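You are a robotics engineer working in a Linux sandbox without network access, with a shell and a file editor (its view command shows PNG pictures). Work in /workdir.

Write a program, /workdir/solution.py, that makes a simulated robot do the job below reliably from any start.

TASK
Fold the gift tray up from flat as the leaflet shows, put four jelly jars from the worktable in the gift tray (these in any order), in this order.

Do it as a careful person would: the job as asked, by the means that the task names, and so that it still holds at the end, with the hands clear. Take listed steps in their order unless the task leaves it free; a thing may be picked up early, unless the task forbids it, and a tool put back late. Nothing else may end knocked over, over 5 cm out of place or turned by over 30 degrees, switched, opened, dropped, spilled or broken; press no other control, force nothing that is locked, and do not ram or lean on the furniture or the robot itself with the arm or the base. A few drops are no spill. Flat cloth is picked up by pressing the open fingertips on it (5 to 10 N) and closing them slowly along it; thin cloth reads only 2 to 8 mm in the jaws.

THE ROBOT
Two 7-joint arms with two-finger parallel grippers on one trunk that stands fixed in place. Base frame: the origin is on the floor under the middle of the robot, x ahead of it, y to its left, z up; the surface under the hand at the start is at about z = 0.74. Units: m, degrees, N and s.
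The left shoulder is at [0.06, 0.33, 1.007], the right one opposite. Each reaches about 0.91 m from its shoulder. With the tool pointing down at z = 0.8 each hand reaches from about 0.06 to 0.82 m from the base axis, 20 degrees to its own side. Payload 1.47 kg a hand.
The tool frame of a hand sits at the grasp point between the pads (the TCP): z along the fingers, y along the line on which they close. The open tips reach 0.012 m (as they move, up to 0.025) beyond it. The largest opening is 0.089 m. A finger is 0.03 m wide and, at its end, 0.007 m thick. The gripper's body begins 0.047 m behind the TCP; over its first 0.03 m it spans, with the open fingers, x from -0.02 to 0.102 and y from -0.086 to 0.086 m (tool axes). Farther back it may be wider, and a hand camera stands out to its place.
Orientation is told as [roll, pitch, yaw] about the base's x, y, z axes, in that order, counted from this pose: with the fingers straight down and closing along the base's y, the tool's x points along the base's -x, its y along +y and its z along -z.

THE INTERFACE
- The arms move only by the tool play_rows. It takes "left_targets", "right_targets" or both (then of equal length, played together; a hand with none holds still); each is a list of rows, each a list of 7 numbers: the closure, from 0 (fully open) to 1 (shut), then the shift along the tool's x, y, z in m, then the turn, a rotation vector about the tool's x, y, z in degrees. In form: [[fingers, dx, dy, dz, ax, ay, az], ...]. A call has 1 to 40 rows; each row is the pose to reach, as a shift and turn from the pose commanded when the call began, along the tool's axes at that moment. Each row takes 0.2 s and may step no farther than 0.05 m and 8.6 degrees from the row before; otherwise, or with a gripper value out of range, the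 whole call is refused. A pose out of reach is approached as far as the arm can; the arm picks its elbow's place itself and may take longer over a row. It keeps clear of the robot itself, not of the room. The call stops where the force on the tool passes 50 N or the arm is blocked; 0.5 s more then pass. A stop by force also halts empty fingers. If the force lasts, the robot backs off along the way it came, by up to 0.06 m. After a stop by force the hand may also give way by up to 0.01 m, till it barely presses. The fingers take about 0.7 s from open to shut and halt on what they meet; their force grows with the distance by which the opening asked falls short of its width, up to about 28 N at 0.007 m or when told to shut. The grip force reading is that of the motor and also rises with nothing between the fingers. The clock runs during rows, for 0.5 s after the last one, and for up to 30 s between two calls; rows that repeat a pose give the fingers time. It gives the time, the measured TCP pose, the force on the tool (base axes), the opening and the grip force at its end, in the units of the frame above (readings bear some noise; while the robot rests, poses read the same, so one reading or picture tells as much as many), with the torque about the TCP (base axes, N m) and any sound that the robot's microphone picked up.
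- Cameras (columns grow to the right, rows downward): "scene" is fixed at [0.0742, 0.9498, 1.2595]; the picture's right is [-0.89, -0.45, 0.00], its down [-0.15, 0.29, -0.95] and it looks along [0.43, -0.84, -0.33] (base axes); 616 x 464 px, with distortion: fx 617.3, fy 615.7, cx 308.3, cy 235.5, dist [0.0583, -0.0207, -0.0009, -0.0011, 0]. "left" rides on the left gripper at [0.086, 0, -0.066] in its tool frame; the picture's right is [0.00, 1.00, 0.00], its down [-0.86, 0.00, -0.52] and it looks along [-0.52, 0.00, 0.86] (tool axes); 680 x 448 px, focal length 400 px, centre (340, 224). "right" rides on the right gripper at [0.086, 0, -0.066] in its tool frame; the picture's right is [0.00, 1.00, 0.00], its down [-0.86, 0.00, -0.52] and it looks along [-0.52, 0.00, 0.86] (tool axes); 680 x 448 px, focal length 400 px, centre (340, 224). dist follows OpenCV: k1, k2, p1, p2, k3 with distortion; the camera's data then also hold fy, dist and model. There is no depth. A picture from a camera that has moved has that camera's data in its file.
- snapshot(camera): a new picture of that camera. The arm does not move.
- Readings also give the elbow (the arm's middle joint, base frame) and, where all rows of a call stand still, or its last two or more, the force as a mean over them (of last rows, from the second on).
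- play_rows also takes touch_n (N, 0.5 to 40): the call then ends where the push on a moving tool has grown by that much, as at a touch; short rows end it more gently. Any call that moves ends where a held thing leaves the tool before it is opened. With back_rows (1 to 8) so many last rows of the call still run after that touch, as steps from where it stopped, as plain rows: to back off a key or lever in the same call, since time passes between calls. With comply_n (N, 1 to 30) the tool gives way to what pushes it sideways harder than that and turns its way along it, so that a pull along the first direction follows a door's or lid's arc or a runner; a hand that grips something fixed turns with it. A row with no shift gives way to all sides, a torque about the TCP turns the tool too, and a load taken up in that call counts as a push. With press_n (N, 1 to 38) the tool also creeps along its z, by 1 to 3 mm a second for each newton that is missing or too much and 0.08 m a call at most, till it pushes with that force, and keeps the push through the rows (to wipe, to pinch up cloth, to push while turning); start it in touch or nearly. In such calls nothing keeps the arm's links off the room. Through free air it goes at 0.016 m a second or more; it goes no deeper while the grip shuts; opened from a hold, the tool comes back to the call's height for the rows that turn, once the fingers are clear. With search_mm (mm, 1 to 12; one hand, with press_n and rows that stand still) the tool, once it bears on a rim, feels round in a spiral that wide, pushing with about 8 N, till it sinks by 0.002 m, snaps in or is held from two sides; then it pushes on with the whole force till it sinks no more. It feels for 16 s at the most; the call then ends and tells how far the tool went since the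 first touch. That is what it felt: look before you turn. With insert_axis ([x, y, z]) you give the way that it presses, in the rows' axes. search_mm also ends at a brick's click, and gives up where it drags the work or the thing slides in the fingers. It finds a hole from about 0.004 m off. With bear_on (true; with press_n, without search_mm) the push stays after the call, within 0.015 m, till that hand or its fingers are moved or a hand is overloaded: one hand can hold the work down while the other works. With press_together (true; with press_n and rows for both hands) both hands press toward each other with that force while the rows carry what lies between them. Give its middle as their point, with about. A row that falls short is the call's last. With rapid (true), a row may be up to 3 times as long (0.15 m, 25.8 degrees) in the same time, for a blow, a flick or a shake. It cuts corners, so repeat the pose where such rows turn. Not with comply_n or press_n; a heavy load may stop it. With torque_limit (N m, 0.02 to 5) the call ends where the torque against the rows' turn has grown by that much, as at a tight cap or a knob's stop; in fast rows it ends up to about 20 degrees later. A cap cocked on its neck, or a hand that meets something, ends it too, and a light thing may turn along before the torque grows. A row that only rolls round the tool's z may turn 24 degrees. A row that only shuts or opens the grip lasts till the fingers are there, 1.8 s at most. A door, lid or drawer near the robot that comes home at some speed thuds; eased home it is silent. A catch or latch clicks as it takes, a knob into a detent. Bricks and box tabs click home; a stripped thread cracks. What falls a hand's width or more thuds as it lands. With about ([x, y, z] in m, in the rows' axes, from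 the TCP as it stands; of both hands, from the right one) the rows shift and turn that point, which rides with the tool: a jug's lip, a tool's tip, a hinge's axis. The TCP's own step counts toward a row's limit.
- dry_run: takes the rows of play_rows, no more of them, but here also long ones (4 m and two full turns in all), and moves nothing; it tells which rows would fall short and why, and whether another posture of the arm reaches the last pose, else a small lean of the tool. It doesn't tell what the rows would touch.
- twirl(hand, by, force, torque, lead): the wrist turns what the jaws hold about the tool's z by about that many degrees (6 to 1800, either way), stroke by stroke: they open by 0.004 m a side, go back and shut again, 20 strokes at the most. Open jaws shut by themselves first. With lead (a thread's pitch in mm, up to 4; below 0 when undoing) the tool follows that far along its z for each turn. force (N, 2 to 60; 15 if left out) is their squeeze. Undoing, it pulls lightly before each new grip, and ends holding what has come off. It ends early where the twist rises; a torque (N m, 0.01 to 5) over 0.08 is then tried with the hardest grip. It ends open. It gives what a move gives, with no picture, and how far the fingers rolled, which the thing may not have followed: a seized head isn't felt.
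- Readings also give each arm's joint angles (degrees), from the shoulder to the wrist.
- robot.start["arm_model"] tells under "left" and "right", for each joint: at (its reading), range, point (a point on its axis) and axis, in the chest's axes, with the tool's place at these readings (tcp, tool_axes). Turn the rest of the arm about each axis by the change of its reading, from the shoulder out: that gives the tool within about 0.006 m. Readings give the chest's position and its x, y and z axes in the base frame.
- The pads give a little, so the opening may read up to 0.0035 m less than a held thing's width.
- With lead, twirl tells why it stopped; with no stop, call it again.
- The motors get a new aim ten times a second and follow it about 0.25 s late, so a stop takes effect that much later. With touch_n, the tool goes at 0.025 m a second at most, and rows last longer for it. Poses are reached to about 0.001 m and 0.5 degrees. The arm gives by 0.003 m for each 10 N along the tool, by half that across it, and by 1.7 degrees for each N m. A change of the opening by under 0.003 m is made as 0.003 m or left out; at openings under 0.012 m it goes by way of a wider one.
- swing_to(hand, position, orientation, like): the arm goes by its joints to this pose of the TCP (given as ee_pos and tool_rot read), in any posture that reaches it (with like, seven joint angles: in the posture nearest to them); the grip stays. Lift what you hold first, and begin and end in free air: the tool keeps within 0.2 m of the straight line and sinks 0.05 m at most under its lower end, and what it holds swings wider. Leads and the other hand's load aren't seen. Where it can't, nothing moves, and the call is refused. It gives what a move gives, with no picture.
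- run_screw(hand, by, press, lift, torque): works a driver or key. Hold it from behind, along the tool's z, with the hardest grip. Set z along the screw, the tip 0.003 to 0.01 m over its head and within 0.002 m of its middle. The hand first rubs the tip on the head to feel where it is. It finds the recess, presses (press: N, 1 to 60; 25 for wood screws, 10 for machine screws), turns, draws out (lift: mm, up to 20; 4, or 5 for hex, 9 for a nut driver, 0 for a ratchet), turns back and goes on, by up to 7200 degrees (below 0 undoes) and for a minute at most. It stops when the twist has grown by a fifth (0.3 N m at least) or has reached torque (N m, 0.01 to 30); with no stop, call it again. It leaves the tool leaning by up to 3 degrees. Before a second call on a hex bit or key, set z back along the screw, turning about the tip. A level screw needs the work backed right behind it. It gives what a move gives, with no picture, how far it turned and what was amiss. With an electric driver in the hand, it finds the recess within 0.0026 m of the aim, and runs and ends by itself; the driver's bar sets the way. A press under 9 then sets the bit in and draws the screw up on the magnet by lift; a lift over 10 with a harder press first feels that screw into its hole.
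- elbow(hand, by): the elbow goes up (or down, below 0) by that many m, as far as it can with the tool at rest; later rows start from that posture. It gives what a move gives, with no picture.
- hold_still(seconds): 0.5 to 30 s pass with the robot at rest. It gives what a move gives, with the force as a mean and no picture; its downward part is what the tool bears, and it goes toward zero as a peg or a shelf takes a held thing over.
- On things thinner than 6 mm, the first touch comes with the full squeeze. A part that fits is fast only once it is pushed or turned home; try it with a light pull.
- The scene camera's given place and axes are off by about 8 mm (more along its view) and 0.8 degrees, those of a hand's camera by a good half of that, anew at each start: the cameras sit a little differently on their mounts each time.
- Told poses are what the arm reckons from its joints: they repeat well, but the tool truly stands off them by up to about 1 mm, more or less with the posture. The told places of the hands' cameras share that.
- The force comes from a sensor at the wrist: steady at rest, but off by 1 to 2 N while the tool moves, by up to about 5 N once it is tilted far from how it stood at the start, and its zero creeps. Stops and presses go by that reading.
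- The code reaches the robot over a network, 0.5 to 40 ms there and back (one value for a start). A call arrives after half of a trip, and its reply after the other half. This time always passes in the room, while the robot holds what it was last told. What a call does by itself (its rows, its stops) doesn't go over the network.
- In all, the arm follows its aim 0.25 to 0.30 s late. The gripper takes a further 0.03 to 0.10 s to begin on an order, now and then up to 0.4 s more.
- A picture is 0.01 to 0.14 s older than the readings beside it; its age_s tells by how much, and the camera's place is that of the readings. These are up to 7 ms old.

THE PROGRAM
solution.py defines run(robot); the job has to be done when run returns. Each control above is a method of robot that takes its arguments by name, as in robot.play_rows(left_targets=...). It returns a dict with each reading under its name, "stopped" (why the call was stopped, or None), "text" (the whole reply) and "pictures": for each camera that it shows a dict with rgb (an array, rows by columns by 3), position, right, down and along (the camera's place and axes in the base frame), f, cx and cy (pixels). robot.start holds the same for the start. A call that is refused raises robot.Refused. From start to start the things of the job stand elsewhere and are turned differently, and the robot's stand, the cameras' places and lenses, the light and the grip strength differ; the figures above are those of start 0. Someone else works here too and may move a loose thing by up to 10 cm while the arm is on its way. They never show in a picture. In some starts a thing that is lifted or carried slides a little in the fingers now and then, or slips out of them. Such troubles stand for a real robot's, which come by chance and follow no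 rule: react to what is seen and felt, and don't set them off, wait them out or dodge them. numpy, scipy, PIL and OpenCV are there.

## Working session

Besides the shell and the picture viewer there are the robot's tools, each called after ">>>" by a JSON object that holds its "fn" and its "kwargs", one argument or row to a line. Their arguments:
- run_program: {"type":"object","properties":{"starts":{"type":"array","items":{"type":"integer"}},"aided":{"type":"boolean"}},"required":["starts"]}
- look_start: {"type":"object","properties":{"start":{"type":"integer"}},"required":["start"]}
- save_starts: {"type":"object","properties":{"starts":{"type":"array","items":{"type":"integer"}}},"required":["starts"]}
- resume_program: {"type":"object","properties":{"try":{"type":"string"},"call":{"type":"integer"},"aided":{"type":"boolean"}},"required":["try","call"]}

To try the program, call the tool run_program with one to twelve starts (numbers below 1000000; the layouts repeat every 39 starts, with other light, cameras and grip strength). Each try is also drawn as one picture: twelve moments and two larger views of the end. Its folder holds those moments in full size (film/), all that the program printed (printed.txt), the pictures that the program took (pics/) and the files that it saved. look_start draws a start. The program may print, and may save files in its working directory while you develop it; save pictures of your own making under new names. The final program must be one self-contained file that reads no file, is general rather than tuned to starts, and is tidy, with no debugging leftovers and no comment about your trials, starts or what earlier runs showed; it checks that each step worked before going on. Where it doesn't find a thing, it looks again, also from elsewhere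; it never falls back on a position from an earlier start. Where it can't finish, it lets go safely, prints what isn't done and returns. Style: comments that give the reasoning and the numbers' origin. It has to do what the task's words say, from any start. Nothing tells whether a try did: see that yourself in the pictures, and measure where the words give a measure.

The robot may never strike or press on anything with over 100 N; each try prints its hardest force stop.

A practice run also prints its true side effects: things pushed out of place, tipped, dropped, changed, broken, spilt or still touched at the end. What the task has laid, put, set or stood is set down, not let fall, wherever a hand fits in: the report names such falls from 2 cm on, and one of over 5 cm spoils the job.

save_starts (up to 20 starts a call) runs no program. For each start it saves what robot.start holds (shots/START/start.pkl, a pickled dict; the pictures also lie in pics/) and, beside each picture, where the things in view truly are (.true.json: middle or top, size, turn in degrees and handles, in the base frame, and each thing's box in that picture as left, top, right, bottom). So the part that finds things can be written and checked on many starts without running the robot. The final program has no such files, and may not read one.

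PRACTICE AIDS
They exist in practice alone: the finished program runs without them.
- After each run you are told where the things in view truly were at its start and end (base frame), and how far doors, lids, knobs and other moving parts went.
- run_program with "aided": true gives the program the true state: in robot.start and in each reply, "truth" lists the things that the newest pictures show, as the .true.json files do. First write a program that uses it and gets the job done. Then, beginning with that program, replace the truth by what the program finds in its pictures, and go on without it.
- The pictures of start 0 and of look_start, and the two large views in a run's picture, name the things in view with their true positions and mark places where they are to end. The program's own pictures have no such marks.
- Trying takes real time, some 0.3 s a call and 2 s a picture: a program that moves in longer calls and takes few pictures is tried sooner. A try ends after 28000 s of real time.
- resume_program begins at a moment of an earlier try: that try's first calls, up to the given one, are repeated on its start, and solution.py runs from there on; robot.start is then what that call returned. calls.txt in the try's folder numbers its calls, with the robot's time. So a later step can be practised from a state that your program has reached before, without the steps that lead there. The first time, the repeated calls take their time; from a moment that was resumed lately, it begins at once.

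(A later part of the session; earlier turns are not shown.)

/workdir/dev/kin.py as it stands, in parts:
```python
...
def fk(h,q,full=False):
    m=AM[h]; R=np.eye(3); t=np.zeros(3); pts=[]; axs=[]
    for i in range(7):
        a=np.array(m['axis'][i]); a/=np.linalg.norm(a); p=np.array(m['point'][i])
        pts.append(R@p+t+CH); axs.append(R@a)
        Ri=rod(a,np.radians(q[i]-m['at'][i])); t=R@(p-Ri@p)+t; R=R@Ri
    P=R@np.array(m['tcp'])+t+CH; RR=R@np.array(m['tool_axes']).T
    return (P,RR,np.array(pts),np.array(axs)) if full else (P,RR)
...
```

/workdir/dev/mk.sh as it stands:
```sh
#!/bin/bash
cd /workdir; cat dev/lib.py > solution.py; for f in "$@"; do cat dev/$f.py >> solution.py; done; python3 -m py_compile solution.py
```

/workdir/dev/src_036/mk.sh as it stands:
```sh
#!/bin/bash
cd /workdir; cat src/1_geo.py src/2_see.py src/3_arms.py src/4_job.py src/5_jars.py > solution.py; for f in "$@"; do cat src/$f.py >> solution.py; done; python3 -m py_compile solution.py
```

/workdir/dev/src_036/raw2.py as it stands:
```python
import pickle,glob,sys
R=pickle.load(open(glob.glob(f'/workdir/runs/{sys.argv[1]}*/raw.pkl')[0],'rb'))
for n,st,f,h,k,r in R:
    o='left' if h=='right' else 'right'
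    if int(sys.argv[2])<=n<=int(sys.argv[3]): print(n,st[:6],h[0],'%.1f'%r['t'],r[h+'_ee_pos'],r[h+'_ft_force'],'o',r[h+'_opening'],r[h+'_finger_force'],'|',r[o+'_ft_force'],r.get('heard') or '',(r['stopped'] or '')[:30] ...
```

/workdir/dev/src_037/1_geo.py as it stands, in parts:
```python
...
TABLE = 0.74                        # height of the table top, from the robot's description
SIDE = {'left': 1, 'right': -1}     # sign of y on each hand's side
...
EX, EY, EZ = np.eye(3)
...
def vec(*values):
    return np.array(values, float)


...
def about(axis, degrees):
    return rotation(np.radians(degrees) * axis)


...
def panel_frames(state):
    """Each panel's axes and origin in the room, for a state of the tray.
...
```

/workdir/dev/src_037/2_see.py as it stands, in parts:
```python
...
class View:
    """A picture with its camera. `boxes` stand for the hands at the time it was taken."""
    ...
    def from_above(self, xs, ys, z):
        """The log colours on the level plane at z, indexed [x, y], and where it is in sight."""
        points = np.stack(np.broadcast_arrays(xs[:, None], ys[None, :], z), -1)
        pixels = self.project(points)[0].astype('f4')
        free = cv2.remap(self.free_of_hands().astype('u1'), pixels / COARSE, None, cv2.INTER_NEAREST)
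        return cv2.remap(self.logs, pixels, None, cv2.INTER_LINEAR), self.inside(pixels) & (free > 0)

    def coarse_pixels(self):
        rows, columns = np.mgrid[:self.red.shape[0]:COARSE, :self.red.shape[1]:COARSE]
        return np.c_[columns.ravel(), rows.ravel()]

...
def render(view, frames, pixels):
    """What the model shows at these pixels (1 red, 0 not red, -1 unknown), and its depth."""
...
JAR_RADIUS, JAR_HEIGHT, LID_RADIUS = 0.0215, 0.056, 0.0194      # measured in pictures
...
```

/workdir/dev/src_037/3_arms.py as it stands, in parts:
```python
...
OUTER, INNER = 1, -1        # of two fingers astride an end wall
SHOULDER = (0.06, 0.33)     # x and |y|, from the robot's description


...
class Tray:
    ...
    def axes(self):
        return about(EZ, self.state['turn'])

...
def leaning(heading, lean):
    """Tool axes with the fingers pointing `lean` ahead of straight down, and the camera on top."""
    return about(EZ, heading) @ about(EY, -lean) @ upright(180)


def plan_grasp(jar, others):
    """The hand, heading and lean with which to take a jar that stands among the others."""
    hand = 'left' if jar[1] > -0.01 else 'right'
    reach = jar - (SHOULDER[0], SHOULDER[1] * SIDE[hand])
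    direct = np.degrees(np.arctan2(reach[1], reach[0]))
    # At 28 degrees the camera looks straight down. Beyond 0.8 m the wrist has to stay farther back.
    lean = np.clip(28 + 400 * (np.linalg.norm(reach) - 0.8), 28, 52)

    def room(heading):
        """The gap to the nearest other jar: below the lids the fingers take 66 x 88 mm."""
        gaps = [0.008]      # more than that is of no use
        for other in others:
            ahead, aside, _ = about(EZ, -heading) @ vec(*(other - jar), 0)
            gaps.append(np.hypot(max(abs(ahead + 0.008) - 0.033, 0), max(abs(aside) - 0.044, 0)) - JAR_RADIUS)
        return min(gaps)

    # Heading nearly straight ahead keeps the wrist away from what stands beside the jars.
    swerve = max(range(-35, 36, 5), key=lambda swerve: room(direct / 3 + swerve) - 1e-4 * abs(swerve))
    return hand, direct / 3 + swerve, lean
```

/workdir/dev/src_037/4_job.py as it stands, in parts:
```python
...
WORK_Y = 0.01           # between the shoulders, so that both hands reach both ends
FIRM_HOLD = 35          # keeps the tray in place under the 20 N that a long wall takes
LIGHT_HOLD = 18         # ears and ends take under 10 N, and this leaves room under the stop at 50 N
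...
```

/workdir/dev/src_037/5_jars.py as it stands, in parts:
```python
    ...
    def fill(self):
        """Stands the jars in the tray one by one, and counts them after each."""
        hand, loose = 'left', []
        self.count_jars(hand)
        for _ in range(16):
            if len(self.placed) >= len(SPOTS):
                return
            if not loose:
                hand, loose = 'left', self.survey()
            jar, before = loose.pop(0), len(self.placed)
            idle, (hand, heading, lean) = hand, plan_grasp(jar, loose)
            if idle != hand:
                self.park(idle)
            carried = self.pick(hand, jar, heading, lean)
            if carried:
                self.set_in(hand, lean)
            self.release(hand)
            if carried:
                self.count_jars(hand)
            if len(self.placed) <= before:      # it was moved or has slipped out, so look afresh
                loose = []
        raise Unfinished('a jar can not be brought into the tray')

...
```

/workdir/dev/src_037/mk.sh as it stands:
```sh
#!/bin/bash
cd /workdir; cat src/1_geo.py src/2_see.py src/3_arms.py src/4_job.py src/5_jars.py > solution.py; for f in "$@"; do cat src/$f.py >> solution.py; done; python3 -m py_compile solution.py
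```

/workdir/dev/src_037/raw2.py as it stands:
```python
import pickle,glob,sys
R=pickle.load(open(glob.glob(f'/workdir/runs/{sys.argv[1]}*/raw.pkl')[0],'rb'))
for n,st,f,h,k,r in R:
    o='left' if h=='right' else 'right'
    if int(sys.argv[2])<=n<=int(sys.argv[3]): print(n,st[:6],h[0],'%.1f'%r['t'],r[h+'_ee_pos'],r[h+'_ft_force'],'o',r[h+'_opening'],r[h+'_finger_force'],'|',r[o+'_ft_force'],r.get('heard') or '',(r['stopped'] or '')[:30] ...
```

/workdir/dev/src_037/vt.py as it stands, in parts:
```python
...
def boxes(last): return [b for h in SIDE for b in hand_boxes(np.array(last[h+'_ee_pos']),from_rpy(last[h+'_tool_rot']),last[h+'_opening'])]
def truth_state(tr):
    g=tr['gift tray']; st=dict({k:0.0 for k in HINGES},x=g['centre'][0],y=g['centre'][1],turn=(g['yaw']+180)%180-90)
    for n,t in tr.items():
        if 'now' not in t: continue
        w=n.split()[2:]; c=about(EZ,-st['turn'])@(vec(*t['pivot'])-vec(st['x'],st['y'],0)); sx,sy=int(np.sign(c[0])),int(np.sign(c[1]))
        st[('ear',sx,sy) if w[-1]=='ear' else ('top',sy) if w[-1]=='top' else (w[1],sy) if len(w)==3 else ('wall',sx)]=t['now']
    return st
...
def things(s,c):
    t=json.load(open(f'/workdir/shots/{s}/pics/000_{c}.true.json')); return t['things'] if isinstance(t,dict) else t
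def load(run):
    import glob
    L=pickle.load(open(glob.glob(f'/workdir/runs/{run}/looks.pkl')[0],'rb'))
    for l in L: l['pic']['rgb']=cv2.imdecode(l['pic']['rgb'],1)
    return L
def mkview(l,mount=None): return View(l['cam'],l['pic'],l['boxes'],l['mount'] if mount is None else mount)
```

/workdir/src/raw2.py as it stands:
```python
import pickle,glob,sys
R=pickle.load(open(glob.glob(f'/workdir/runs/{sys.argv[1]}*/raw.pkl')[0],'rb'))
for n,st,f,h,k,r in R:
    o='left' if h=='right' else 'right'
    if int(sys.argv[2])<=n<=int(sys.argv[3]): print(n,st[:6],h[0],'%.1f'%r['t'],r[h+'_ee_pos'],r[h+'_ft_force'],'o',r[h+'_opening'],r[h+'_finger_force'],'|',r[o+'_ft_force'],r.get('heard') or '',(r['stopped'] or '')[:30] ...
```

```bash
cd /workdir; cat > dev/w7.py <<'E'
import sys,pickle
exec(open('/workdir/dev/kin.py').read().split("if __name__")[0])
np.set_printoptions(precision=3,suppress=True,linewidth=200)
R=pickle.load(open(f'runs/{sys.argv[1]}/raw.pkl','rb'))
for n,stg,c,h,k,rep in R:
    if n in map(int,sys.argv[2:]):
        q=rep[h+'_joint angles']; P,RR,pts,axs=fk(h,q,True)
        print(n,stg,h,rep[h+'_ee_pos'],rep[h+'_tool_rot'],q,'elbow',rep[h+'_elbow'],'j5',pts[4],'j6',pts[5],'j7',pts[6]); 
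        if rep.get('stopped'): print('   ',rep['stopped'])
E
python3 dev/w7.py 037_start17 373 375 376 391 407 421 422 423; ls runs/037_start17/ runs/037_start17/film
```

```text
373 pick right [0.7776, -0.0259, 0.8753] [0.1, 31.3, -172.4] [17.4, 50.1, 10.5, 70.1, -29.5, 32.7, 35.6] elbow [0.3031, -0.244, 1.1559] j5 [ 0.604 -0.093  1.054] j6 [ 0.604 -0.093  1.054] j7 [ 0.7   -0.036  1.003]
375 pick right [0.8081, -0.0215, 0.8312] [0.1, 31.4, -172.4] [18.4, 62.0, 9.9, 56.2, -28.6, 34.1, 32.9] elbow [0.3258, -0.2319, 1.0989] j5 [ 0.632 -0.086  1.009] j6 [ 0.632 -0.086  1.009] j7 [ 0.731 -0.032  0.959]
376 pick right [0.8193, -0.0178, 0.8252] [-0.5, 34.6, -172.7] [19.2, 64.3, 8.0, 54.5, -29.1, 30.2, 34.4] elbow [0.3279, -0.2291, 1.0871] j5 [ 0.635 -0.087  0.992] j6 [ 0.635 -0.087  0.992] j7 [ 0.735 -0.031  0.948]
    stopped in row 2 (right hand): the arm was blocked (forearm on something outside); the commanded pose is now the measured one
391 pick right [0.8078, -0.0217, 0.8145] [0.4, 31.7, -172.6] [14.0, 64.6, 18.5, 55.5, -41.2, 35.1, 39.2] elbow [0.3332, -0.2439, 1.0881] j5 [ 0.635 -0.091  0.994] j6 [ 0.635 -0.091  0.994] j7 [ 0.73  -0.032  0.942]
    stopped in row 2 (right hand): the arm was blocked; the commanded pose is now the measured one
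407 pick right [0.8196, -0.0182, 0.8219] [-0.6, 34.5, -172.9] [15.4, 65.9, 16.0, 53.1, -39.3, 32.4, 38.6] elbow [0.334, -0.2401, 1.0809] j5 [ 0.639 -0.091  0.99 ] j6 [ 0.639 -0.091  0.99 ] j7 [ 0.735 -0.03   0.944]
    stopped in row 2 (right hand): the arm was blocked (forearm on something outside); the commanded pose is now the measured one
422 pick right [0.808, -0.0215, 0.8311] [-0.2, 31.5, -172.7] [14.9, 62.7, 16.7, 55.9, -36.9, 35.6, 36.7] elbow [0.3302, -0.2421, 1.0972] j5 [ 0.634 -0.09   1.01 ] j6 [ 0.634 -0.09   1.01 ] j7 [ 0.73  -0.032  0.959]
423 pick right [0.8088, -0.022, 0.7871] [-0.2, 31.6, -172.7] [15.7, 67.4, 14.9, 54.3, -37.5, 32.2, 37.9] elbow [0.3359, -0.2381, 1.0729] j5 [ 0.636 -0.092  0.966] j6 [ 0.636 -0.092  0.966] j7 [ 0.731 -0.032  0.915]
runs/037_start17/:
calls.txt
film
film.png
log.txt
looks.pkl
pics
printed.txt
raw.pkl
solution.py

runs/037_start17/film:
00_0s.png
01_40s.png
02_79s.png
03_102s.png
04_151s.png
05_211s.png
06_334s.png
07_486s.png
08_707s.png
09_829s.png
10_970s.png
11_1118s.png
```

View /workdir/runs/037_start17/film/10_970s.png

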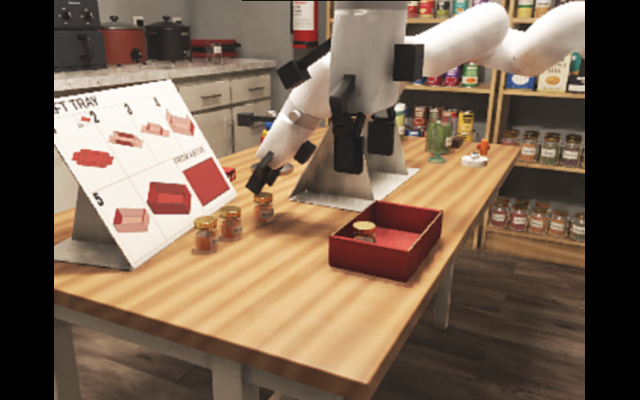

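```bash
cd /workdir; cat > dev/w8.py <<'E'
exec(open('/workdir/dev/kin.py').read().split("if __name__")[0])
_ik=ik
exec(open('src/vt.py').read()); exec(open('src/3_arms.py').read())
Q={'right':[17.4,50.1,5,70.1,-20,32.7,35.6]}; Q['left']=[-17.4,50.1,-5,70.1,20,32.7,-35.6]
def sheet(edge,yend):
    t=np.linspace(0,1,30)[:,None]; return np.concatenate([vec(edge+.406,y,.74)+t*vec(-.135,0,.265) for y in (yend,yend-.05,yend-.1)])
def test(h,jar,hd,le,edge,yend):
    c=[];q=Q[h]
    for dz in (0.09,0.04,0):
        q,e=_ik(h,vec(*jar,.786+dz),leaning(hd,le),q); pts=fk(h,q,True)[2]; S=sheet(edge,yend)
        c.append(min(np.linalg.norm(S-pts[4],axis=1).min()-.095,np.linalg.norm(S-pts[6],axis=1).min()-.05))
    return e,min(c),q[3]
print(AM['right']['range'])
for jar,edge,yend in (((.808,-.021),.42,-.16),((.83,-.042),.47,-.16),((.84,-.088),.47,-.21),((.8,-.1),.42,-.21),((.78,-.066),.42,-.21),((.79,-.136),.42,-.26),((.796,-.202),.42,-.31),((.77,-.214),.42,-.31),((.78,-.117),.37,-.21),((.89,-.114),.47,-.21)):
    print(jar,edge,yend,'reachL %.3f R %.3f'%(np.hypot(jar[0]-.06,jar[1]-.33),np.hypot(jar[0]-.06,jar[1]+.33)))
    for h,hds in (('right',(7,-10,-25)),('left',(-10,-25))):
        print('  ',h[0],' | '.join('h%d '%hd+' '.join(('%3.0f/%2.0f'%(c*1e3,el) if e<1e-3 else '  -   ') for le in (28,36,44,52) for e,c,el in [test(h,jar,hd,le,edge,yend)]) for hd in hds))
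E
python3 dev/w8.py
```

```text
[[-175.0, 175.0], [-116.0, 118.0], [-175.0, 175.0], [-3.0, 181.0], [-175.0, 175.0], [-95.0, 178.0], [-175.0, 175.0]]
(0.808, -0.021) 0.42 -0.16 reachL 0.826 R 0.809
   r h7   3/49   6/61  11/68  10/71 | h-10  31/36  35/52  41/60  47/65 | h-25   -     69/23  76/43  88/49
   l h-10 101/28 104/52 107/61 110/65 | h-25 119/36 126/55 133/63 139/67
(0.83, -0.042) 0.47 -0.16 reachL 0.855 R 0.822
   r h7  12/37  22/55  31/63  35/66 | h-10   -     42/44  52/55  59/60 | h-25   -      -     79/31  92/42
   l h-10   -      -     88/40  94/49 | h-25   -      -    113/45 121/51
(0.84, -0.088) 0.47 -0.21 reachL 0.885 R 0.817
   r h7  11/45  21/59  28/66  32/69 | h-10  34/31  41/51  50/60  55/64 | h-25   -     66/29  76/46  88/52
   l h-10   -      -      -      -    | h-25   -      -      -      -   
(0.8, -0.1) 0.42 -0.21 reachL 0.856 R 0.775
   r h7 -10/69   0/77   9/82  13/85 | h-10  11/65  19/73  26/77  34/80 | h-25  31/56  43/64  53/69  65/72
   l h-10   -      -     78/35  83/46 | h-25   -      -    104/44 111/50
(0.78, -0.066) 0.42 -0.21 reachL 0.822 R 0.767
   r h7  22/72  28/80  35/84  35/87 | h-10  44/67  52/74  58/79  65/82 | h-25  65/58  78/65  89/70 102/73
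   l h-10 106/34 109/54 114/62 120/66 | h-25 124/41 131/58 139/65 147/68
(0.79, -0.136) 0.42 -0.26 reachL 0.866 R 0.755
   r h7   9/78  18/85  25/89  29/91 | h-10  30/74  36/81  42/85  49/87 | h-25  48/67  60/74  69/78  80/81
   l h-10   -      -      -     98/32 | h-25   -      -    118/27 126/42
(0.796, -0.202) 0.42 -0.31 reachL 0.908 R 0.747
   r h7   2/81  15/88  23/92  29/94 | h-10  20/79  28/85  35/89  40/92 | h-25  37/74  47/80  56/84  66/86
   l h-10   -      -      -      -    | h-25   -      -      -      -   
(0.77, -0.214) 0.42 -0.31 reachL 0.894 R 0.719
   r h7  16/90  32/96  39/100  46/102 | h-10  28/88  38/94  46/97  55/100 | h-25  39/84  52/89  61/92  71/94
   l h-10   -      -      -      -    | h-25   -      -      -      -   
(0.78, -0.117) 0.37 -0.21 reachL 0.847 R 0.751
   r h7 -44/79 -35/86 -26/90 -20/92 | h-10 -20/75 -17/82 -11/86  -3/88 | h-25   2/68  11/75  20/79  31/81
   l h-10   -      -     61/44  64/51 | h-25   -     80/35  87/50  93/55
(0.89, -0.114) 0.47 -0.21 reachL 0.941 R 0.858
   r h7   -      -    -17/41  -8/48 | h-10   -      -      -     11/40 | h-25   -      -      -      -   
   l h-10   -      -      -      -    | h-25   -      -      -      -   
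```

```bash
cd /workdir; python3 - <<'E'
s=open('src/3_arms.py').read(); a=s.index('def plan_grasp')
s=s[:a]+'''def stretch(hand, place, axes):
    """The distance from shoulder to wrist, which lies 0.247 behind the TCP and 0.076 to the arm's side."""
    _, _, along = span = axes.T @ (place - vec(0.06, 0.33 * SIDE[hand], 1.007)) - 0.247 * EZ
    return np.hypot(along, np.hypot(*span[:2]) - 0.076)


def plan_grasp(jar, others, failed):
    """The hand, heading and lean with which to take a jar that stands among the others.

    It shuns plans like those that have `failed`. Costs are counted in m of room for the fingers.
    """
    def cost(plan):
        hand, heading, lean = plan
        # Below the lids the fingers take 66 x 88 mm; more than 8 mm of room is of no use.
        gap = 0.008
        for other in others:
            ahead, aside, _ = about(EZ, -heading) @ vec(*(other - jar), 0)
            gap = min(gap, np.hypot(max(abs(ahead + 0.008) - 0.033, 0), max(abs(aside) - 0.044, 0)) - JAR_RADIUS)
        # The arm is straight at 0.644, and leaning keeps the wrist back.
        too_far = max(0, stretch(hand, vec(*jar, TABLE + JAR_HEIGHT), leaning(heading, lean)) - 0.62)
        # The table's right side is crowded, so the left hand is preferred, and the right wrist kept left.
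        awkward = 1e-4 * abs(heading + 5) if hand == 'left' else 0.002 + 2e-4 * abs(heading + 25)
        again = sum(0.004 for other, before, _ in failed if other == hand and abs(before - heading) < 12)
        return too_far + awkward + 5e-5 * lean + again - gap

    # At a lean of 28 degrees the camera looks straight down; beyond 52 the wrist nears the other lids.
    return min(product(SIDE, range(-50, 41, 5), range(28, 53, 4)), key=cost)
'''
s=s.replace("SHOULDER = (0.06, 0.33)     # x and |y|, from the robot's description\n","SHOULDER = vec(0.06, 0.33, 1.007)   # the left one, from the robot's description\n").replace("vec(0.06, 0.33 * SIDE[hand], 1.007)","SHOULDER * (1, SIDE[hand], 1)")
open('src/3_arms.py','w').write(s)
E
cat > dev/w9.py <<'E'
exec(open('dev/w8.py').read().split('print(AM')[0])
for s in range(39):
    J=[]
    for c in ('scene','left','right'):
        for t in things(s,c):
            p=vec(*(t.get('centre') or t.get('top'))[:2])
            if 'jar' in t['name'] and not any(np.hypot(*(p-q))<.005 for q in J): J.append(p)
    J.sort(key=lambda p:p[0]); o=''; ym=min(j[1] for j in J); yend=max(y for y in (-.16,-.21,-.26,-.31) if ym-y>.09)
    edges=[e for e in (.32,.37,.42,.47) if min(j[0] for j in J)-e>.28 and max(j[0] for j in J)-e<.445]
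    for i,j in enumerate(J):
        h,hd,le=plan_grasp(j,J[i+1:],[]); g=min([.03]+[np.hypot(max(abs(a+.008)-.033,0),max(abs(b)-.044,0))-JAR_RADIUS for k in J[i+1:] for a,b,_ in [about(EZ,-hd)@vec(*(k-j),0)]])
        r=[test(h,j,hd,le,e,yend) for e in edges]; c=min(x[1] for x in r)
        if g<.006 or c<.03 or r[0][0]>1e-3 or r[0][2]<48 or le>44 or abs(hd)>30: o+=' %s(%.2f,%.2f) h%d l%d gap%.0f c%.0f el%.0f%s'%(h[0],*j,hd,le,g*1e3,c*1e3,r[0][2],' X'*(r[0][0]>1e-3))
    if o: print(s,o)
E
python3 dev/w9.py 2>&1 | tail -40
```

```text
Traceback (most recent call last):
  File "/workdir/dev/w9.py", line 13, in <module>
    if g<.006 or c<.03 or r[0][0]>1e-3 or r[0][2]<48 or le>44 or abs(hd)>30: o+=' %s(%.2f,%.2f) h%d l%d gap%.0f c%.0f el%.0f%s'%(h[0],*j,hd,le,g*1e3,c*1e3,r[0][2],' X'*(r[0][0]>1e-3))
                                                                                                                                                                   ~~~~^^~~~~~~~~~~~~~
TypeError: can't multiply sequence by non-int of type 'numpy.bool'
```

```bash
cd /workdir; sed -i "s/' X'\*(r\[0\]\[0\]>1e-3)/' X'*int(r[0][0]>1e-3)/" dev/w9.py; python3 dev/w9.py 2>&1 | tail -40
```

```text
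1  l(0.70,0.04) h-50 l28 gap10 c252 el93
2  l(0.78,-0.10) h-5 l52 gap30 c175 el57
3  l(0.73,0.11) h-35 l28 gap10 c346 el93
6  l(0.78,0.11) h0 l28 gap5 c197 el79 l(0.78,-0.03) h-5 l36 gap5 c84 el62
8  r(0.83,-0.05) h-15 l52 gap30 c113 el56
9  l(0.77,-0.07) h-5 l40 gap4 c194 el60 r(0.80,-0.20) h-25 l28 gap30 c22 el74
12  r(0.77,-0.21) h-25 l28 gap30 c14 el83 l(0.77,0.09) h-40 l28 gap9 c377 el77
13  l(0.72,-0.17) h-5 l52 gap30 c65 el56
14  l(0.72,-0.17) h-5 l52 gap30 c54 el56
16  r(0.84,-0.09) h-20 l48 gap30 c44 el57
17  l(0.82,0.08) h-5 l28 gap2 c186 el59
18  l(0.77,-0.12) h-5 l52 gap30 c54 el55
19  l(0.74,-0.15) h-10 l52 gap12 c80 el57
20  l(0.75,-0.10) h-20 l36 gap3 c85 el59
21  l(0.82,-0.04) h-10 l52 gap30 c100 el56 l(0.85,0.06) h-5 l48 gap30 c179 el57
22  l(0.77,-0.11) h-5 l52 gap23 c72 el56 l(0.82,0.04) h0 l40 gap5 c193 el61 l(0.83,-0.04) h-20 l52 gap30 c165 el54
23  r(0.74,-0.17) h-25 l28 gap12 c-3 el88
25  l(0.69,-0.01) h0 l28 gap5 c203 el90
26  l(0.75,0.03) h-50 l28 gap10 c243 el74 r(0.78,-0.12) h-25 l28 gap30 c2 el67
27  l(0.68,-0.22) h-10 l52 gap30 c69 el56
30  l(0.74,-0.15) h-5 l48 gap30 c73 el56
31  r(0.80,-0.10) h-5 l28 gap-0 c30 el69 r(0.80,-0.17) h-25 l28 gap30 c3 el68
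33  r(0.83,-0.04) h-15 l52 gap30 c68 el55 l(0.88,0.07) h-15 l52 gap30 c206 el47
34  r(0.70,-0.21) h-25 l28 gap15 c17 el103 l(0.73,0.03) h0 l28 gap6 c281 el84
35  l(0.77,-0.10) h-5 l48 gap30 c68 el58
38  r(0.73,-0.17) h-25 l28 gap30 c-4 el91
```

```bash
cd /workdir; python3 - <<'E'
def sub(f,a,b):
    s=open(f).read(); assert s.count(a)==1,(f,a,s.count(a)); open(f,'w').write(s.replace(a,b))
sub('src/3_arms.py','''        # The table's right side is crowded, so the left hand is preferred, and the right wrist kept left.
        awkward = 1e-4 * abs(heading + 5) if hand == 'left' else 0.002 + 2e-4 * abs(heading + 25)
''','''        if hand == 'left':
            awkward = 1e-4 * abs(heading + 5) + 2e-4 * (lean - 28)
        else:   # the table's right side is crowded, so this wrist is kept to the left and back
            awkward = 0.003 + 2e-4 * abs(heading + 25) + 1e-4 * abs(lean - 40)
''')
sub('src/3_arms.py','awkward + 5e-5 * lean + again','awkward + again')
sub('src/5_jars.py','''        hand, loose = 'left', []
''','''        hand, loose, failed = 'left', [], []
''')
sub('src/5_jars.py','''            idle, (hand, heading, lean) = hand, plan_grasp(jar, loose)
''','''            idle, (hand, heading, lean) = hand, plan_grasp(jar, loose, failed)
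''')
sub('src/5_jars.py','''            if len(self.placed) <= before:      # it was moved or has slipped out, so look afresh
                loose = []
''','''            if len(self.placed) > before:
                failed = []
            else:       # it was moved, couldn't be reached or has slipped out, so look afresh
                loose, failed = [], failed + [(hand, heading)]
''')
sub('src/3_arms.py','for other, before, _ in failed if other == hand','for used, before in failed if used == hand')
sub('src/4_job.py','FIRM_HOLD = 35 ','FIRM_HOLD = 33 ')
E
python3 dev/w9.py 2>&1 | tail -40
```

```text
1  l(0.70,0.04) h-50 l28 gap10 c252 el93
3  l(0.73,0.11) h-35 l28 gap10 c346 el93
6  l(0.78,0.11) h0 l28 gap5 c197 el79 l(0.78,-0.03) h-5 l32 gap5 c83 el56
8  r(0.83,-0.05) h-15 l52 gap30 c113 el56
9  l(0.77,-0.07) h-10 l36 gap4 c201 el57 r(0.80,-0.20) h-25 l40 gap30 c29 el82
12  r(0.77,-0.21) h-25 l40 gap30 c24 el90 l(0.77,0.09) h-40 l28 gap9 c377 el77
14  r(0.72,-0.17) h-25 l40 gap30 c12 el98
16  r(0.84,-0.09) h-20 l48 gap30 c44 el57
17  l(0.82,0.08) h-5 l28 gap2 c186 el59
18  r(0.77,-0.12) h-25 l40 gap30 c20 el81
19  r(0.74,-0.15) h-25 l40 gap10 c21 el92
20  r(0.75,-0.10) h-25 l40 gap3 c35 el84
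21  l(0.82,-0.04) h-15 l48 gap30 c105 el55
22  l(0.82,0.04) h-5 l36 gap4 c200 el58 r(0.83,-0.04) h-15 l52 gap30 c82 el55
23  r(0.74,-0.17) h-25 l40 gap12 c6 el94
25  l(0.69,-0.01) h0 l28 gap5 c203 el90
26  l(0.75,0.03) h-50 l28 gap10 c243 el74 r(0.78,-0.12) h-25 l40 gap30 c14 el76
27  r(0.68,-0.22) h-25 l40 gap30 c26 el112
30  r(0.74,-0.15) h-25 l40 gap30 c26 el94
31  r(0.80,-0.10) h-5 l40 gap-0 c25 el79 r(0.80,-0.17) h-25 l40 gap30 c11 el77
33  r(0.83,-0.04) h-15 l52 gap30 c68 el55 l(0.88,0.07) h-15 l52 gap30 c206 el47
34  r(0.70,-0.21) h-25 l40 gap15 c28 el107 l(0.73,0.03) h0 l28 gap6 c281 el84
38  r(0.73,-0.17) h-25 l40 gap30 c7 el96
```

```bash
cd /workdir; for s in 5 6; do sed -n '/^raise_end/,/^count_jars/p' runs/037_start$s/log.txt | grep -v land | sed 's/w-[0-9]*.*e++[-0-9/]*//' | cut -c1-130; done; python3 src/raw2.py 037_start6 288 302 | cut -c1-160
```

```text
raise_end['left'] 199-207 t=577 ->None o0.0496
   . 209 l 0.92/390 sb32 y14 t1.1(+0 +0 +0.1)  o+51 t+49 i+3
roll_end['left'] 209-223 t=614 ->False o0.0352
  heard 224 click, click
   . 225 l 0.96/200 sb32 y14 t1.0(+0 +0 -0.0)  o+89 t+93/80 i+86/99
roll_end['left'] 225-239 t=650 ->True o0.0272
press_tabs['left'] 239-244 t=657 ->None o0.0000
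   . 246 l 0.96/202 sb32 y15 t1.0(+0 +1 +0.0)  o+89 t+93 i+86
fold_end['left'] 199-246 t=658 ->None sb32 y15 t1.0(+0 +1 +0.0)  o+90 t+94 i+86
   . 254 l 0.99/454 sb28 y13 t1.0(-2 +0 +0.0)  o+90 t+94 i+87
   . 262 r 0.96/368 sb31 y12 t0.5(+1 -0 -0.5)  o+90 t+94 i+87
raise_end['right'] 262-270 t=744 ->None o0.0503
   . 272 r 0.93/439 sb33 y12 t0.9(+1 -0 -0.1)  o-50 t-49/47 i-3 o+90 t+94 i+87
roll_end['right'] 272-286 t=782 ->False o0.0343
   . 288 r 0.98/197 sb33 y12 t1.0(+2 -0 +0.0)  o-89 t-93/79 i-86/100 o+90 t+94 i+87
  heard 296 click, click
  ! 299 roll_end r [] in row 1 (right hand): the held thing left the tool; the comma [-0.2, 1.7, -0.7]
roll_end['right'] 288-303 t=819 ->True o0.0272
press_tabs['right'] 303-308 t=826 ->None o0.0000
   . 310 r 0.97/201 sb32 y11 t0.8(+1 -1 -0.2)  o-90 t-94 i-86 o+90 t+94 i+87
fold_end['right'] 246-310 t=828 ->None sb32 y11 t0.8(+1 -1 -0.2)  o-90 t-94 i-86 o+90 t+94 i+87
   . 317 l 0.98/342 sb28 y13 t1.0(-2 +1 +0.0)  o-89 t-92 i-86 o+90 t+94 i+87
   . 326 l 0.98/344 sb101 y9 t0.1(-3 +0 +0.1)  o-90 t-90/94 i-86 o+90 t+95 i+88/85
   . spot 329 1.00/164 sb101 y9 t0.1(-3 -0 +0.1) w-90 e
count_jars 326 []
raise_end['left'] 197-205 t=568 ->None o0.0495
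   . 207 l 0.95/358 sb37 y16 t0.5(+0 +0 -0.5)  o+53 t+44/48 i+3
roll_end['left'] 207-221 t=604 ->False o0.0336
   . 223 l 0.95/180 sb37 y17 t0.6(+0 +1 -0.4)  o+90 t+92/70 i+-5/104
roll_end['left'] 223-237 t=645 ->True o0.0267
  heard 240 click, click
press_tabs['left'] 237-242 t=652 ->None o0.0000
   . 244 l 0.98/188 sb38 y17 t0.6(+1 -0 -0.4)  o+90 t+94 i+86
fold_end['left'] 197-244 t=654 ->None sb38 y17 t0.6(+1 -0 -0.4)  o+90 t+94 i+86
   . 252 l 0.99/483 sb35 y15 t0.5(-0 -0 -0.5)  o+89 t+93 i+87
   . 260 r 0.96/348 sb36 y15 t0.3(-1 +0 -0.7)  o+89 t+93 i+87
raise_end['right'] 260-268 t=741 ->None o0.0504
   . 270 r 0.76/339 sb39 y15 t1.9(-1 +0 -0.1)  o-50 t-50 i-4/2 o+89 t+93 i+87
roll_end['right'] 270-284 t=776 ->False o0.0357
   . 286 r 0.98/186 sb39 y15 t2.0(-0 +0 -0.0)  o-90 t-93/70 i-86/105 o+89 t+93 i+87
  ! 296 roll_end r [] in row 1 (right hand): the held thing left the tool; the comma [0.3, 0.2, 0.4]
  ! 298 roll_end r [] in row 1 (right hand): the held thing left the tool; the comma [0.3, -0.3, 1.3]
  heard 300 click, click
roll_end['right'] 286-302 t=814 ->True o0.0273
press_tabs['right'] 302-307 t=821 ->None o0.0000
   . 309 r 0.99/195 sb39 y15 t1.9(-1 +1 -0.1)  o-90 t-94 i-86 o+89 t+93 i+87
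fold_end['right'] 244-309 t=822 ->None sb39 y15 t1.9(-1 +1 -0.1)  o-90 t-94 i-86 o+89 t+93 i+87
   . 316 l 0.98/343 sb37 y15 t1.7(-1 -1 -0.3)  o-90 t-93 i-86 o+89 t+91 i+87
   . 325 l 0.99/337 sb102 y11 t-0.8(-1 -1 +0.2)  o-91 t-92 i-85 o+90 t+90/93 i+88
   . spot 328 1.00/157 sb102 y12 t-0.7(-1 -0 +0.3) w-90
count_jars 325 []
288 roll_e r 794.6 [0.465, -0.0949, 0.8098] [-0.1, -0.3, 0.7] o 0.0549 0.1 | [0.1, 1.2, 18.2]  
289 roll_e r 795.7 [0.4658, -0.0906, 0.8089] [0.4, -0.2, 0.4] o 0.0507 0.0 | [0.3, 0.9, 17.2]  
290 roll_e r 797.1 [0.4655, -0.0865, 0.8062] [0.3, -0.2, 0.6] o 0.0468 0.0 | [0.4, 0.5, 17.3]  
291 roll_e r 798.4 [0.465, -0.0824, 0.8026] [0.0, -0.1, 0.4] o 0.0429 0.1 | [0.2, 1.1, 17.6]  
292 roll_e r 799.7 [0.4649, -0.0791, 0.7978] [0.1, -0.1, 0.5] o 0.0399 0.1 | [-0.3, 1.3, 18.7]  
293 roll_e r 800.7 [0.4649, -0.08, 0.7881] [0.1, 0.1, 0.5] o 0.036 0.0 | [0.1, 1.4, 18.2]  
294 roll_e r 801.6 [0.4651, -0.0812, 0.776] [0.3, -0.1, 0.7] o 0.0321 0.1 | [0.1, 1.2, 18.2]  
295 roll_e r 802.9 [0.4649, -0.0848, 0.7735] [0.8, 0.2, 1.3] o 0.0225 0.5 | [0.1, 1.1, 18.1]  
296 roll_e r 804.5 [0.4654, -0.0884, 0.7734] [0.3, 0.2, 0.4] o 0.0156 0.0 | [0.1, 1.1, 18.0]  stopped in row 1 (right hand):
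297 roll_e r 805.2 [0.4654, -0.0883, 0.7735] [0.1, 0.3, 0.4] o 0.0156 0.0 | [0.2, 1.2, 18.1]  
298 roll_e r 806.6 [0.4649, -0.0901, 0.7729] [0.3, -0.3, 1.3] o 0.0105 1.5 | [0.1, 1.2, 17.9]  stopped in row 1 (right hand):
299 roll_e r 808.0 [0.4651, -0.09, 0.773] [0.3, -0.6, 0.6] o 0.0105 1.4 | [0.2, 1.4, 17.9]  
300 roll_e r 811.4 [0.4647, -0.0906, 0.7729] [-0.4, 0.3, 0.6] o 0.0093 24.7 | [0.0, 1.1, 18.0] click, click 
301 roll_e r 812.5 [0.4654, -0.09, 0.773] [0.1, 0.0, 0.4] o 0.0273 0.1 | [-0.2, 1.3, 18.1]  
302 roll_e r 813.9 [0.465, -0.0902, 0.8652] [0.0, 0.0, 0.6] o 0.0273 0.1 | [-0.3, 1.4, 18.6]  
```

>>> {"fn": "save_starts", "kwargs": {
  "starts": [1000,1001,1002,1003,1004,1005,1006,1007,1008,1009,1010,1011,1012,1013,1014,1015,1016,1017,1018,1019]
}}

```text
shots/1000: start.pkl, pics/000_scene.true.json, pics/000_right.true.json, pics/000_left.true.json
shots/1001: start.pkl, pics/000_scene.true.json, pics/000_right.true.json, pics/000_left.true.json
shots/1002: start.pkl, pics/000_scene.true.json, pics/000_right.true.json, pics/000_left.true.json
shots/1003: start.pkl, pics/000_scene.true.json, pics/000_right.true.json, pics/000_left.true.json
shots/1004: start.pkl, pics/000_scene.true.json, pics/000_right.true.json, pics/000_left.true.json
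shots/1005: start.pkl, pics/000_scene.true.json, pics/000_right.true.json, pics/000_left.true.json
shots/1006: start.pkl, pics/000_scene.true.json, pics/000_right.true.json, pics/000_left.true.json
shots/1007: start.pkl, pics/000_scene.true.json, pics/000_right.true.json, pics/000_left.true.json
shots/1008: start.pkl, pics/000_scene.true.json, pics/000_right.true.json, pics/000_left.true.json
shots/1009: start.pkl, pics/000_scene.true.json, pics/000_right.true.json, pics/000_left.true.json
shots/1010: start.pkl, pics/000_scene.true.json, pics/000_right.true.json, pics/000_left.true.json
shots/1011: start.pkl, pics/000_scene.true.json, pics/000_right.true.json, pics/000_left.true.json
shots/1012: start.pkl, pics/000_scene.true.json, pics/000_right.true.json, pics/000_left.true.json
shots/1013: start.pkl, pics/000_scene.true.json, pics/000_right.true.json, pics/000_left.true.json
shots/1014: start.pkl, pics/000_scene.true.json, pics/000_right.true.json, pics/000_left.true.json
shots/1015: start.pkl, pics/000_scene.true.json, pics/000_right.true.json, pics/000_left.true.json
shots/1016: start.pkl, pics/000_scene.true.json, pics/000_right.true.json, pics/000_left.true.json
shots/1017: start.pkl, pics/000_scene.true.json, pics/000_right.true.json, pics/000_left.true.json
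shots/1018: start.pkl, pics/000_scene.true.json, pics/000_right.true.json, pics/000_left.true.json
shots/1019: start.pkl, pics/000_scene.true.json, pics/000_right.true.json, pics/000_left.true.json
```

```bash
cd /workdir; cat src/t_start.py; ls shots | wc -l
```

```text
exec(open('/workdir/src/vt.py').read())
from multiprocessing import Pool
def one(s):
    S=pickle.load(open(f'/workdir/shots/{s}/start.pkl','rb')); t0=time.time()
    views=[View(c,S['pictures'][c],boxes(S),np.zeros(6)) for c in ('scene','left','right')]
    tr=truth_state({x['name']:x for x in things(s,'scene')}); st=search_tray(views,{k:0 for k in HINGES})
    e=np.array([st[k]-tr[k] for k in ('x','y','turn')])*(1000,1000,1); out='%d %.1fs err %s'%(s,time.time()-t0,np.round(e))
    J=np.array([x['centre'][:2] for c in ('scene','left','right') for x in things(s,c) if x['name']=='jelly jar'])
    for v in views[1:]:
        out+=' | '+' '.join('%.0f'%(1000*np.linalg.norm(J-p,axis=1).min()) for p in find_lids(v))
    return out
cv2.setNumThreads(1)
print('\n'.join(Pool(2).map(one,range(39))))
59
```

```bash
cd /workdir
src/mk.sh dbg; cat > dev/c1.py <<'E'
exec(open('src/vt.py').read())
import glob,os
rows=[]
for d in sorted(glob.glob('shots/*'),key=lambda d:int(d[6:])):
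    s=int(d[6:]); S=pickle.load(open(d+'/start.pkl','rb')); tr=truth_state({x['name']:x for x in things(s,'scene')})
    for c in ('left','right'):
        v=View(c,S['pictures'][c],boxes(S),np.zeros(6)); sh=render(v,panel_frames(tr),v.coarse_pixels())[0].reshape(v.coarse_red.shape)
        q=(v.logs@np.float32([1,-2,1]))[::4,::4]; k=np.ones((9,9),'u1')
        card=cv2.erode((sh==1).astype('u1'),k)>0; other=cv2.erode((sh==0).astype('u1'),k)>0
        lg=v.logs[::4,::4]; wood=other&(lg[...,1]>np.percentile(lg[...,1][other],80))
        if card.sum()>100: rows.append((s,c[0],np.percentile(q[card],5),np.median(q[card]),np.percentile(q[other],90),np.median((lg[...,0]-lg[...,2])[wood]),np.median(np.exp(lg[...,1][wood]))-6,np.median(np.exp(lg[...,0][card]))-6))
A=np.array([r[2:] for r in rows]); print(len(A))
for i,n in enumerate(('card5','card50','other90','woodRB','woodG','cardR')):
    o=np.argsort(A[:,i]); print(n,' '.join('%d%s:%.2f'%(*rows[j][:2],A[j,i]) for j in (*o[:4],o[len(o)//2],*o[-4:])))
E
python3 dev/c1.py
```

```text
118
card5 1l:0.41 25l:0.42 21r:0.43 21l:0.44 1015l:0.55 33l:0.66 33r:0.66 6l:0.66 36r:0.66
card50 1l:0.48 21r:0.49 10l:0.51 21l:0.51 29l:0.60 33r:0.70 33l:0.71 36r:0.71 6l:0.71
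other90 1002r:-0.03 10l:-0.01 1009r:-0.00 1011l:0.00 1006r:0.06 1005r:0.11 1001l:0.13 1001r:0.15 11r:0.17
woodRB 28r:0.06 23r:0.06 8r:0.07 1013r:0.09 1001r:0.38 1003l:0.55 20l:0.56 19l:0.57 30l:0.59
woodG 30l:147.63 1003l:154.18 24r:156.84 8l:157.77 1007l:194.97 25l:232.92 19r:234.66 1l:235.50 27r:237.29
cardR 6r:169.35 30l:174.90 24r:180.55 35l:182.15 1r:223.17 25l:254.13 1l:254.22 19r:254.33 4l:254.33
```

```bash
cd /workdir; cat > dev/c2.py <<'E'
exec(open('src/vt.py').read())
import glob,os
rows=[]
for d in sorted(glob.glob('shots/*'),key=lambda d:int(d[6:])):
    s=int(d[6:]); S=pickle.load(open(d+'/start.pkl','rb')); tr=truth_state({x['name']:x for x in things(s,'scene')})
    for c in ('left','right'):
        v=View(c,S['pictures'][c],boxes(S),np.zeros(6)); lg,seen=v.from_above(np.arange(tr['x']-.03,tr['x']+.16,.003),np.arange(-.12,.16,.003),TABLE)
        ok=seen&(lg@np.float32([1,-2,1])<.15); ok=cv2.erode(ok.astype('u1'),np.ones((5,5),'u1'))>0
        if ok.sum()>150: rows.append((s,c[0],np.median((lg[...,0]-lg[...,2])[ok]),np.median((lg[...,1]-lg[...,0])[ok])))
A=np.array([r[2:] for r in rows]); print(len(A))
for i,n in enumerate(('woodRB','woodGR')):
    o=np.argsort(A[:,i]); print(n,' '.join('%d%s:%.2f'%(*rows[j][:2],A[j,i]) for j in (*o[:4],o[len(o)//2],*o[-4:])))
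W={r[:2]:r[3] for r in rows}
for d in sorted(glob.glob('runs/03[67]*')):
    s=int(d.split('start')[1]); L=pickle.load(open(d+'/looks.pkl','rb')); H={'left':[],'right':[]}; SM=[]
    for l in L:
        if l['tag'] in('survey','pick','count_jars') and l['cam']!='scene':
            l['pic']['rgb']=cv2.imdecode(l['pic']['rgb'],1); v=mkview(l)
            for t in l['things']:
                if t['name']=='jelly jar':
                    x,y,z=t['centre']; lg,seen=v.from_above(x+np.arange(-.02,.0201,.001),y+np.arange(-.02,.0201,.001),z+.028)
                    if seen.all():
                        m=np.hypot(*np.mgrid[-20:21,-20:21])<13.5; H[l['cam']].append((lg[...,1]-lg[...,0])[m].mean()); SM.append(np.abs(lg[...,1]-cv2.GaussianBlur(lg[...,1],(0,0),2))[m].mean())
    if SM: print(d[5:],' '.join('%s n%d %.2f..%.2f wood%.2f'%(c[0],len(h),min(h),max(h),W.get((s,c[0]),9)) for c,h in H.items() if h),'smooth max %.3f'%max(SM))
E
python3 dev/c2.py
```

```text
112
woodRB 1l:0.34 1019l:0.38 27l:0.41 1019r:0.43 1009l:0.54 20r:0.70 2r:0.71 1010r:0.73 1006r:0.74
woodGR 1010r:-0.30 1006r:-0.30 20r:-0.28 22r:-0.28 26r:-0.20 28r:-0.13 27r:-0.13 1002r:-0.11 1l:-0.07
036_start12 l n19 -0.21..0.01 wood-0.19 r n8 -0.08..0.04 wood-0.19 smooth max 0.008
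036_start21 l n25 -0.25..-0.01 wood-0.19 r n3 -0.07..0.00 wood-0.15 smooth max 0.005
036_start3 l n18 -0.20..0.00 wood-0.21 r n10 -0.11..0.00 wood-0.22 smooth max 0.004
036_start33 l n32 -0.21..0.01 wood-0.20 r n7 -0.16..0.01 wood-0.18 smooth max 0.004
036_start34 l n14 -0.17..0.01 wood-0.18 r n12 -0.09..0.01 wood-0.23 smooth max 0.007
036_start7 l n34 -0.32..-0.01 wood-0.21 r n3 0.01..0.01 wood-0.18 smooth max 0.008
037_start1 l n35 -0.21..0.01 wood-0.07 r n7 -0.10..-0.02 wood-0.20 smooth max 0.007
037_start17 l n57 -0.29..-0.03 wood-0.21 r n10 -0.10..0.00 wood-0.17 smooth max 0.005
037_start19 l n19 -0.26..0.00 wood-0.22 r n9 -0.06..0.00 wood-0.22 smooth max 0.005
037_start2 l n20 -0.24..0.00 wood-0.21 r n8 -0.18..-0.03 wood-0.25 smooth max 0.007
037_start26 l n18 -0.20..0.00 wood-0.21 r n10 -0.07..0.00 wood-0.20 smooth max 0.004
037_start31 l n13 -0.22..-0.05 wood-0.23 r n12 -0.13..0.00 wood-0.18 smooth max 0.005
037_start33 l n24 -0.20..0.01 wood-0.20 r n3 -0.16..0.01 wood-0.18 smooth max 0.004
037_start36 l n29 -0.22..0.00 wood-0.21 smooth max 0.004
037_start4 l n23 -0.16..0.00 wood9.00 r n3 -0.00..0.00 wood-0.17 smooth max 0.004
037_start5 l n20 -0.23..0.01 wood-0.19 r n8 -0.14..0.00 wood9.00 smooth max 0.011
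037_start6 l n25 -0.22..0.01 wood-0.23 r n3 0.03..0.05 wood-0.18 smooth max 0.004
037_start9 l n19 -0.26..0.00 wood-0.21 r n8 -0.07..0.00 wood-0.21 smooth max 0.009
```

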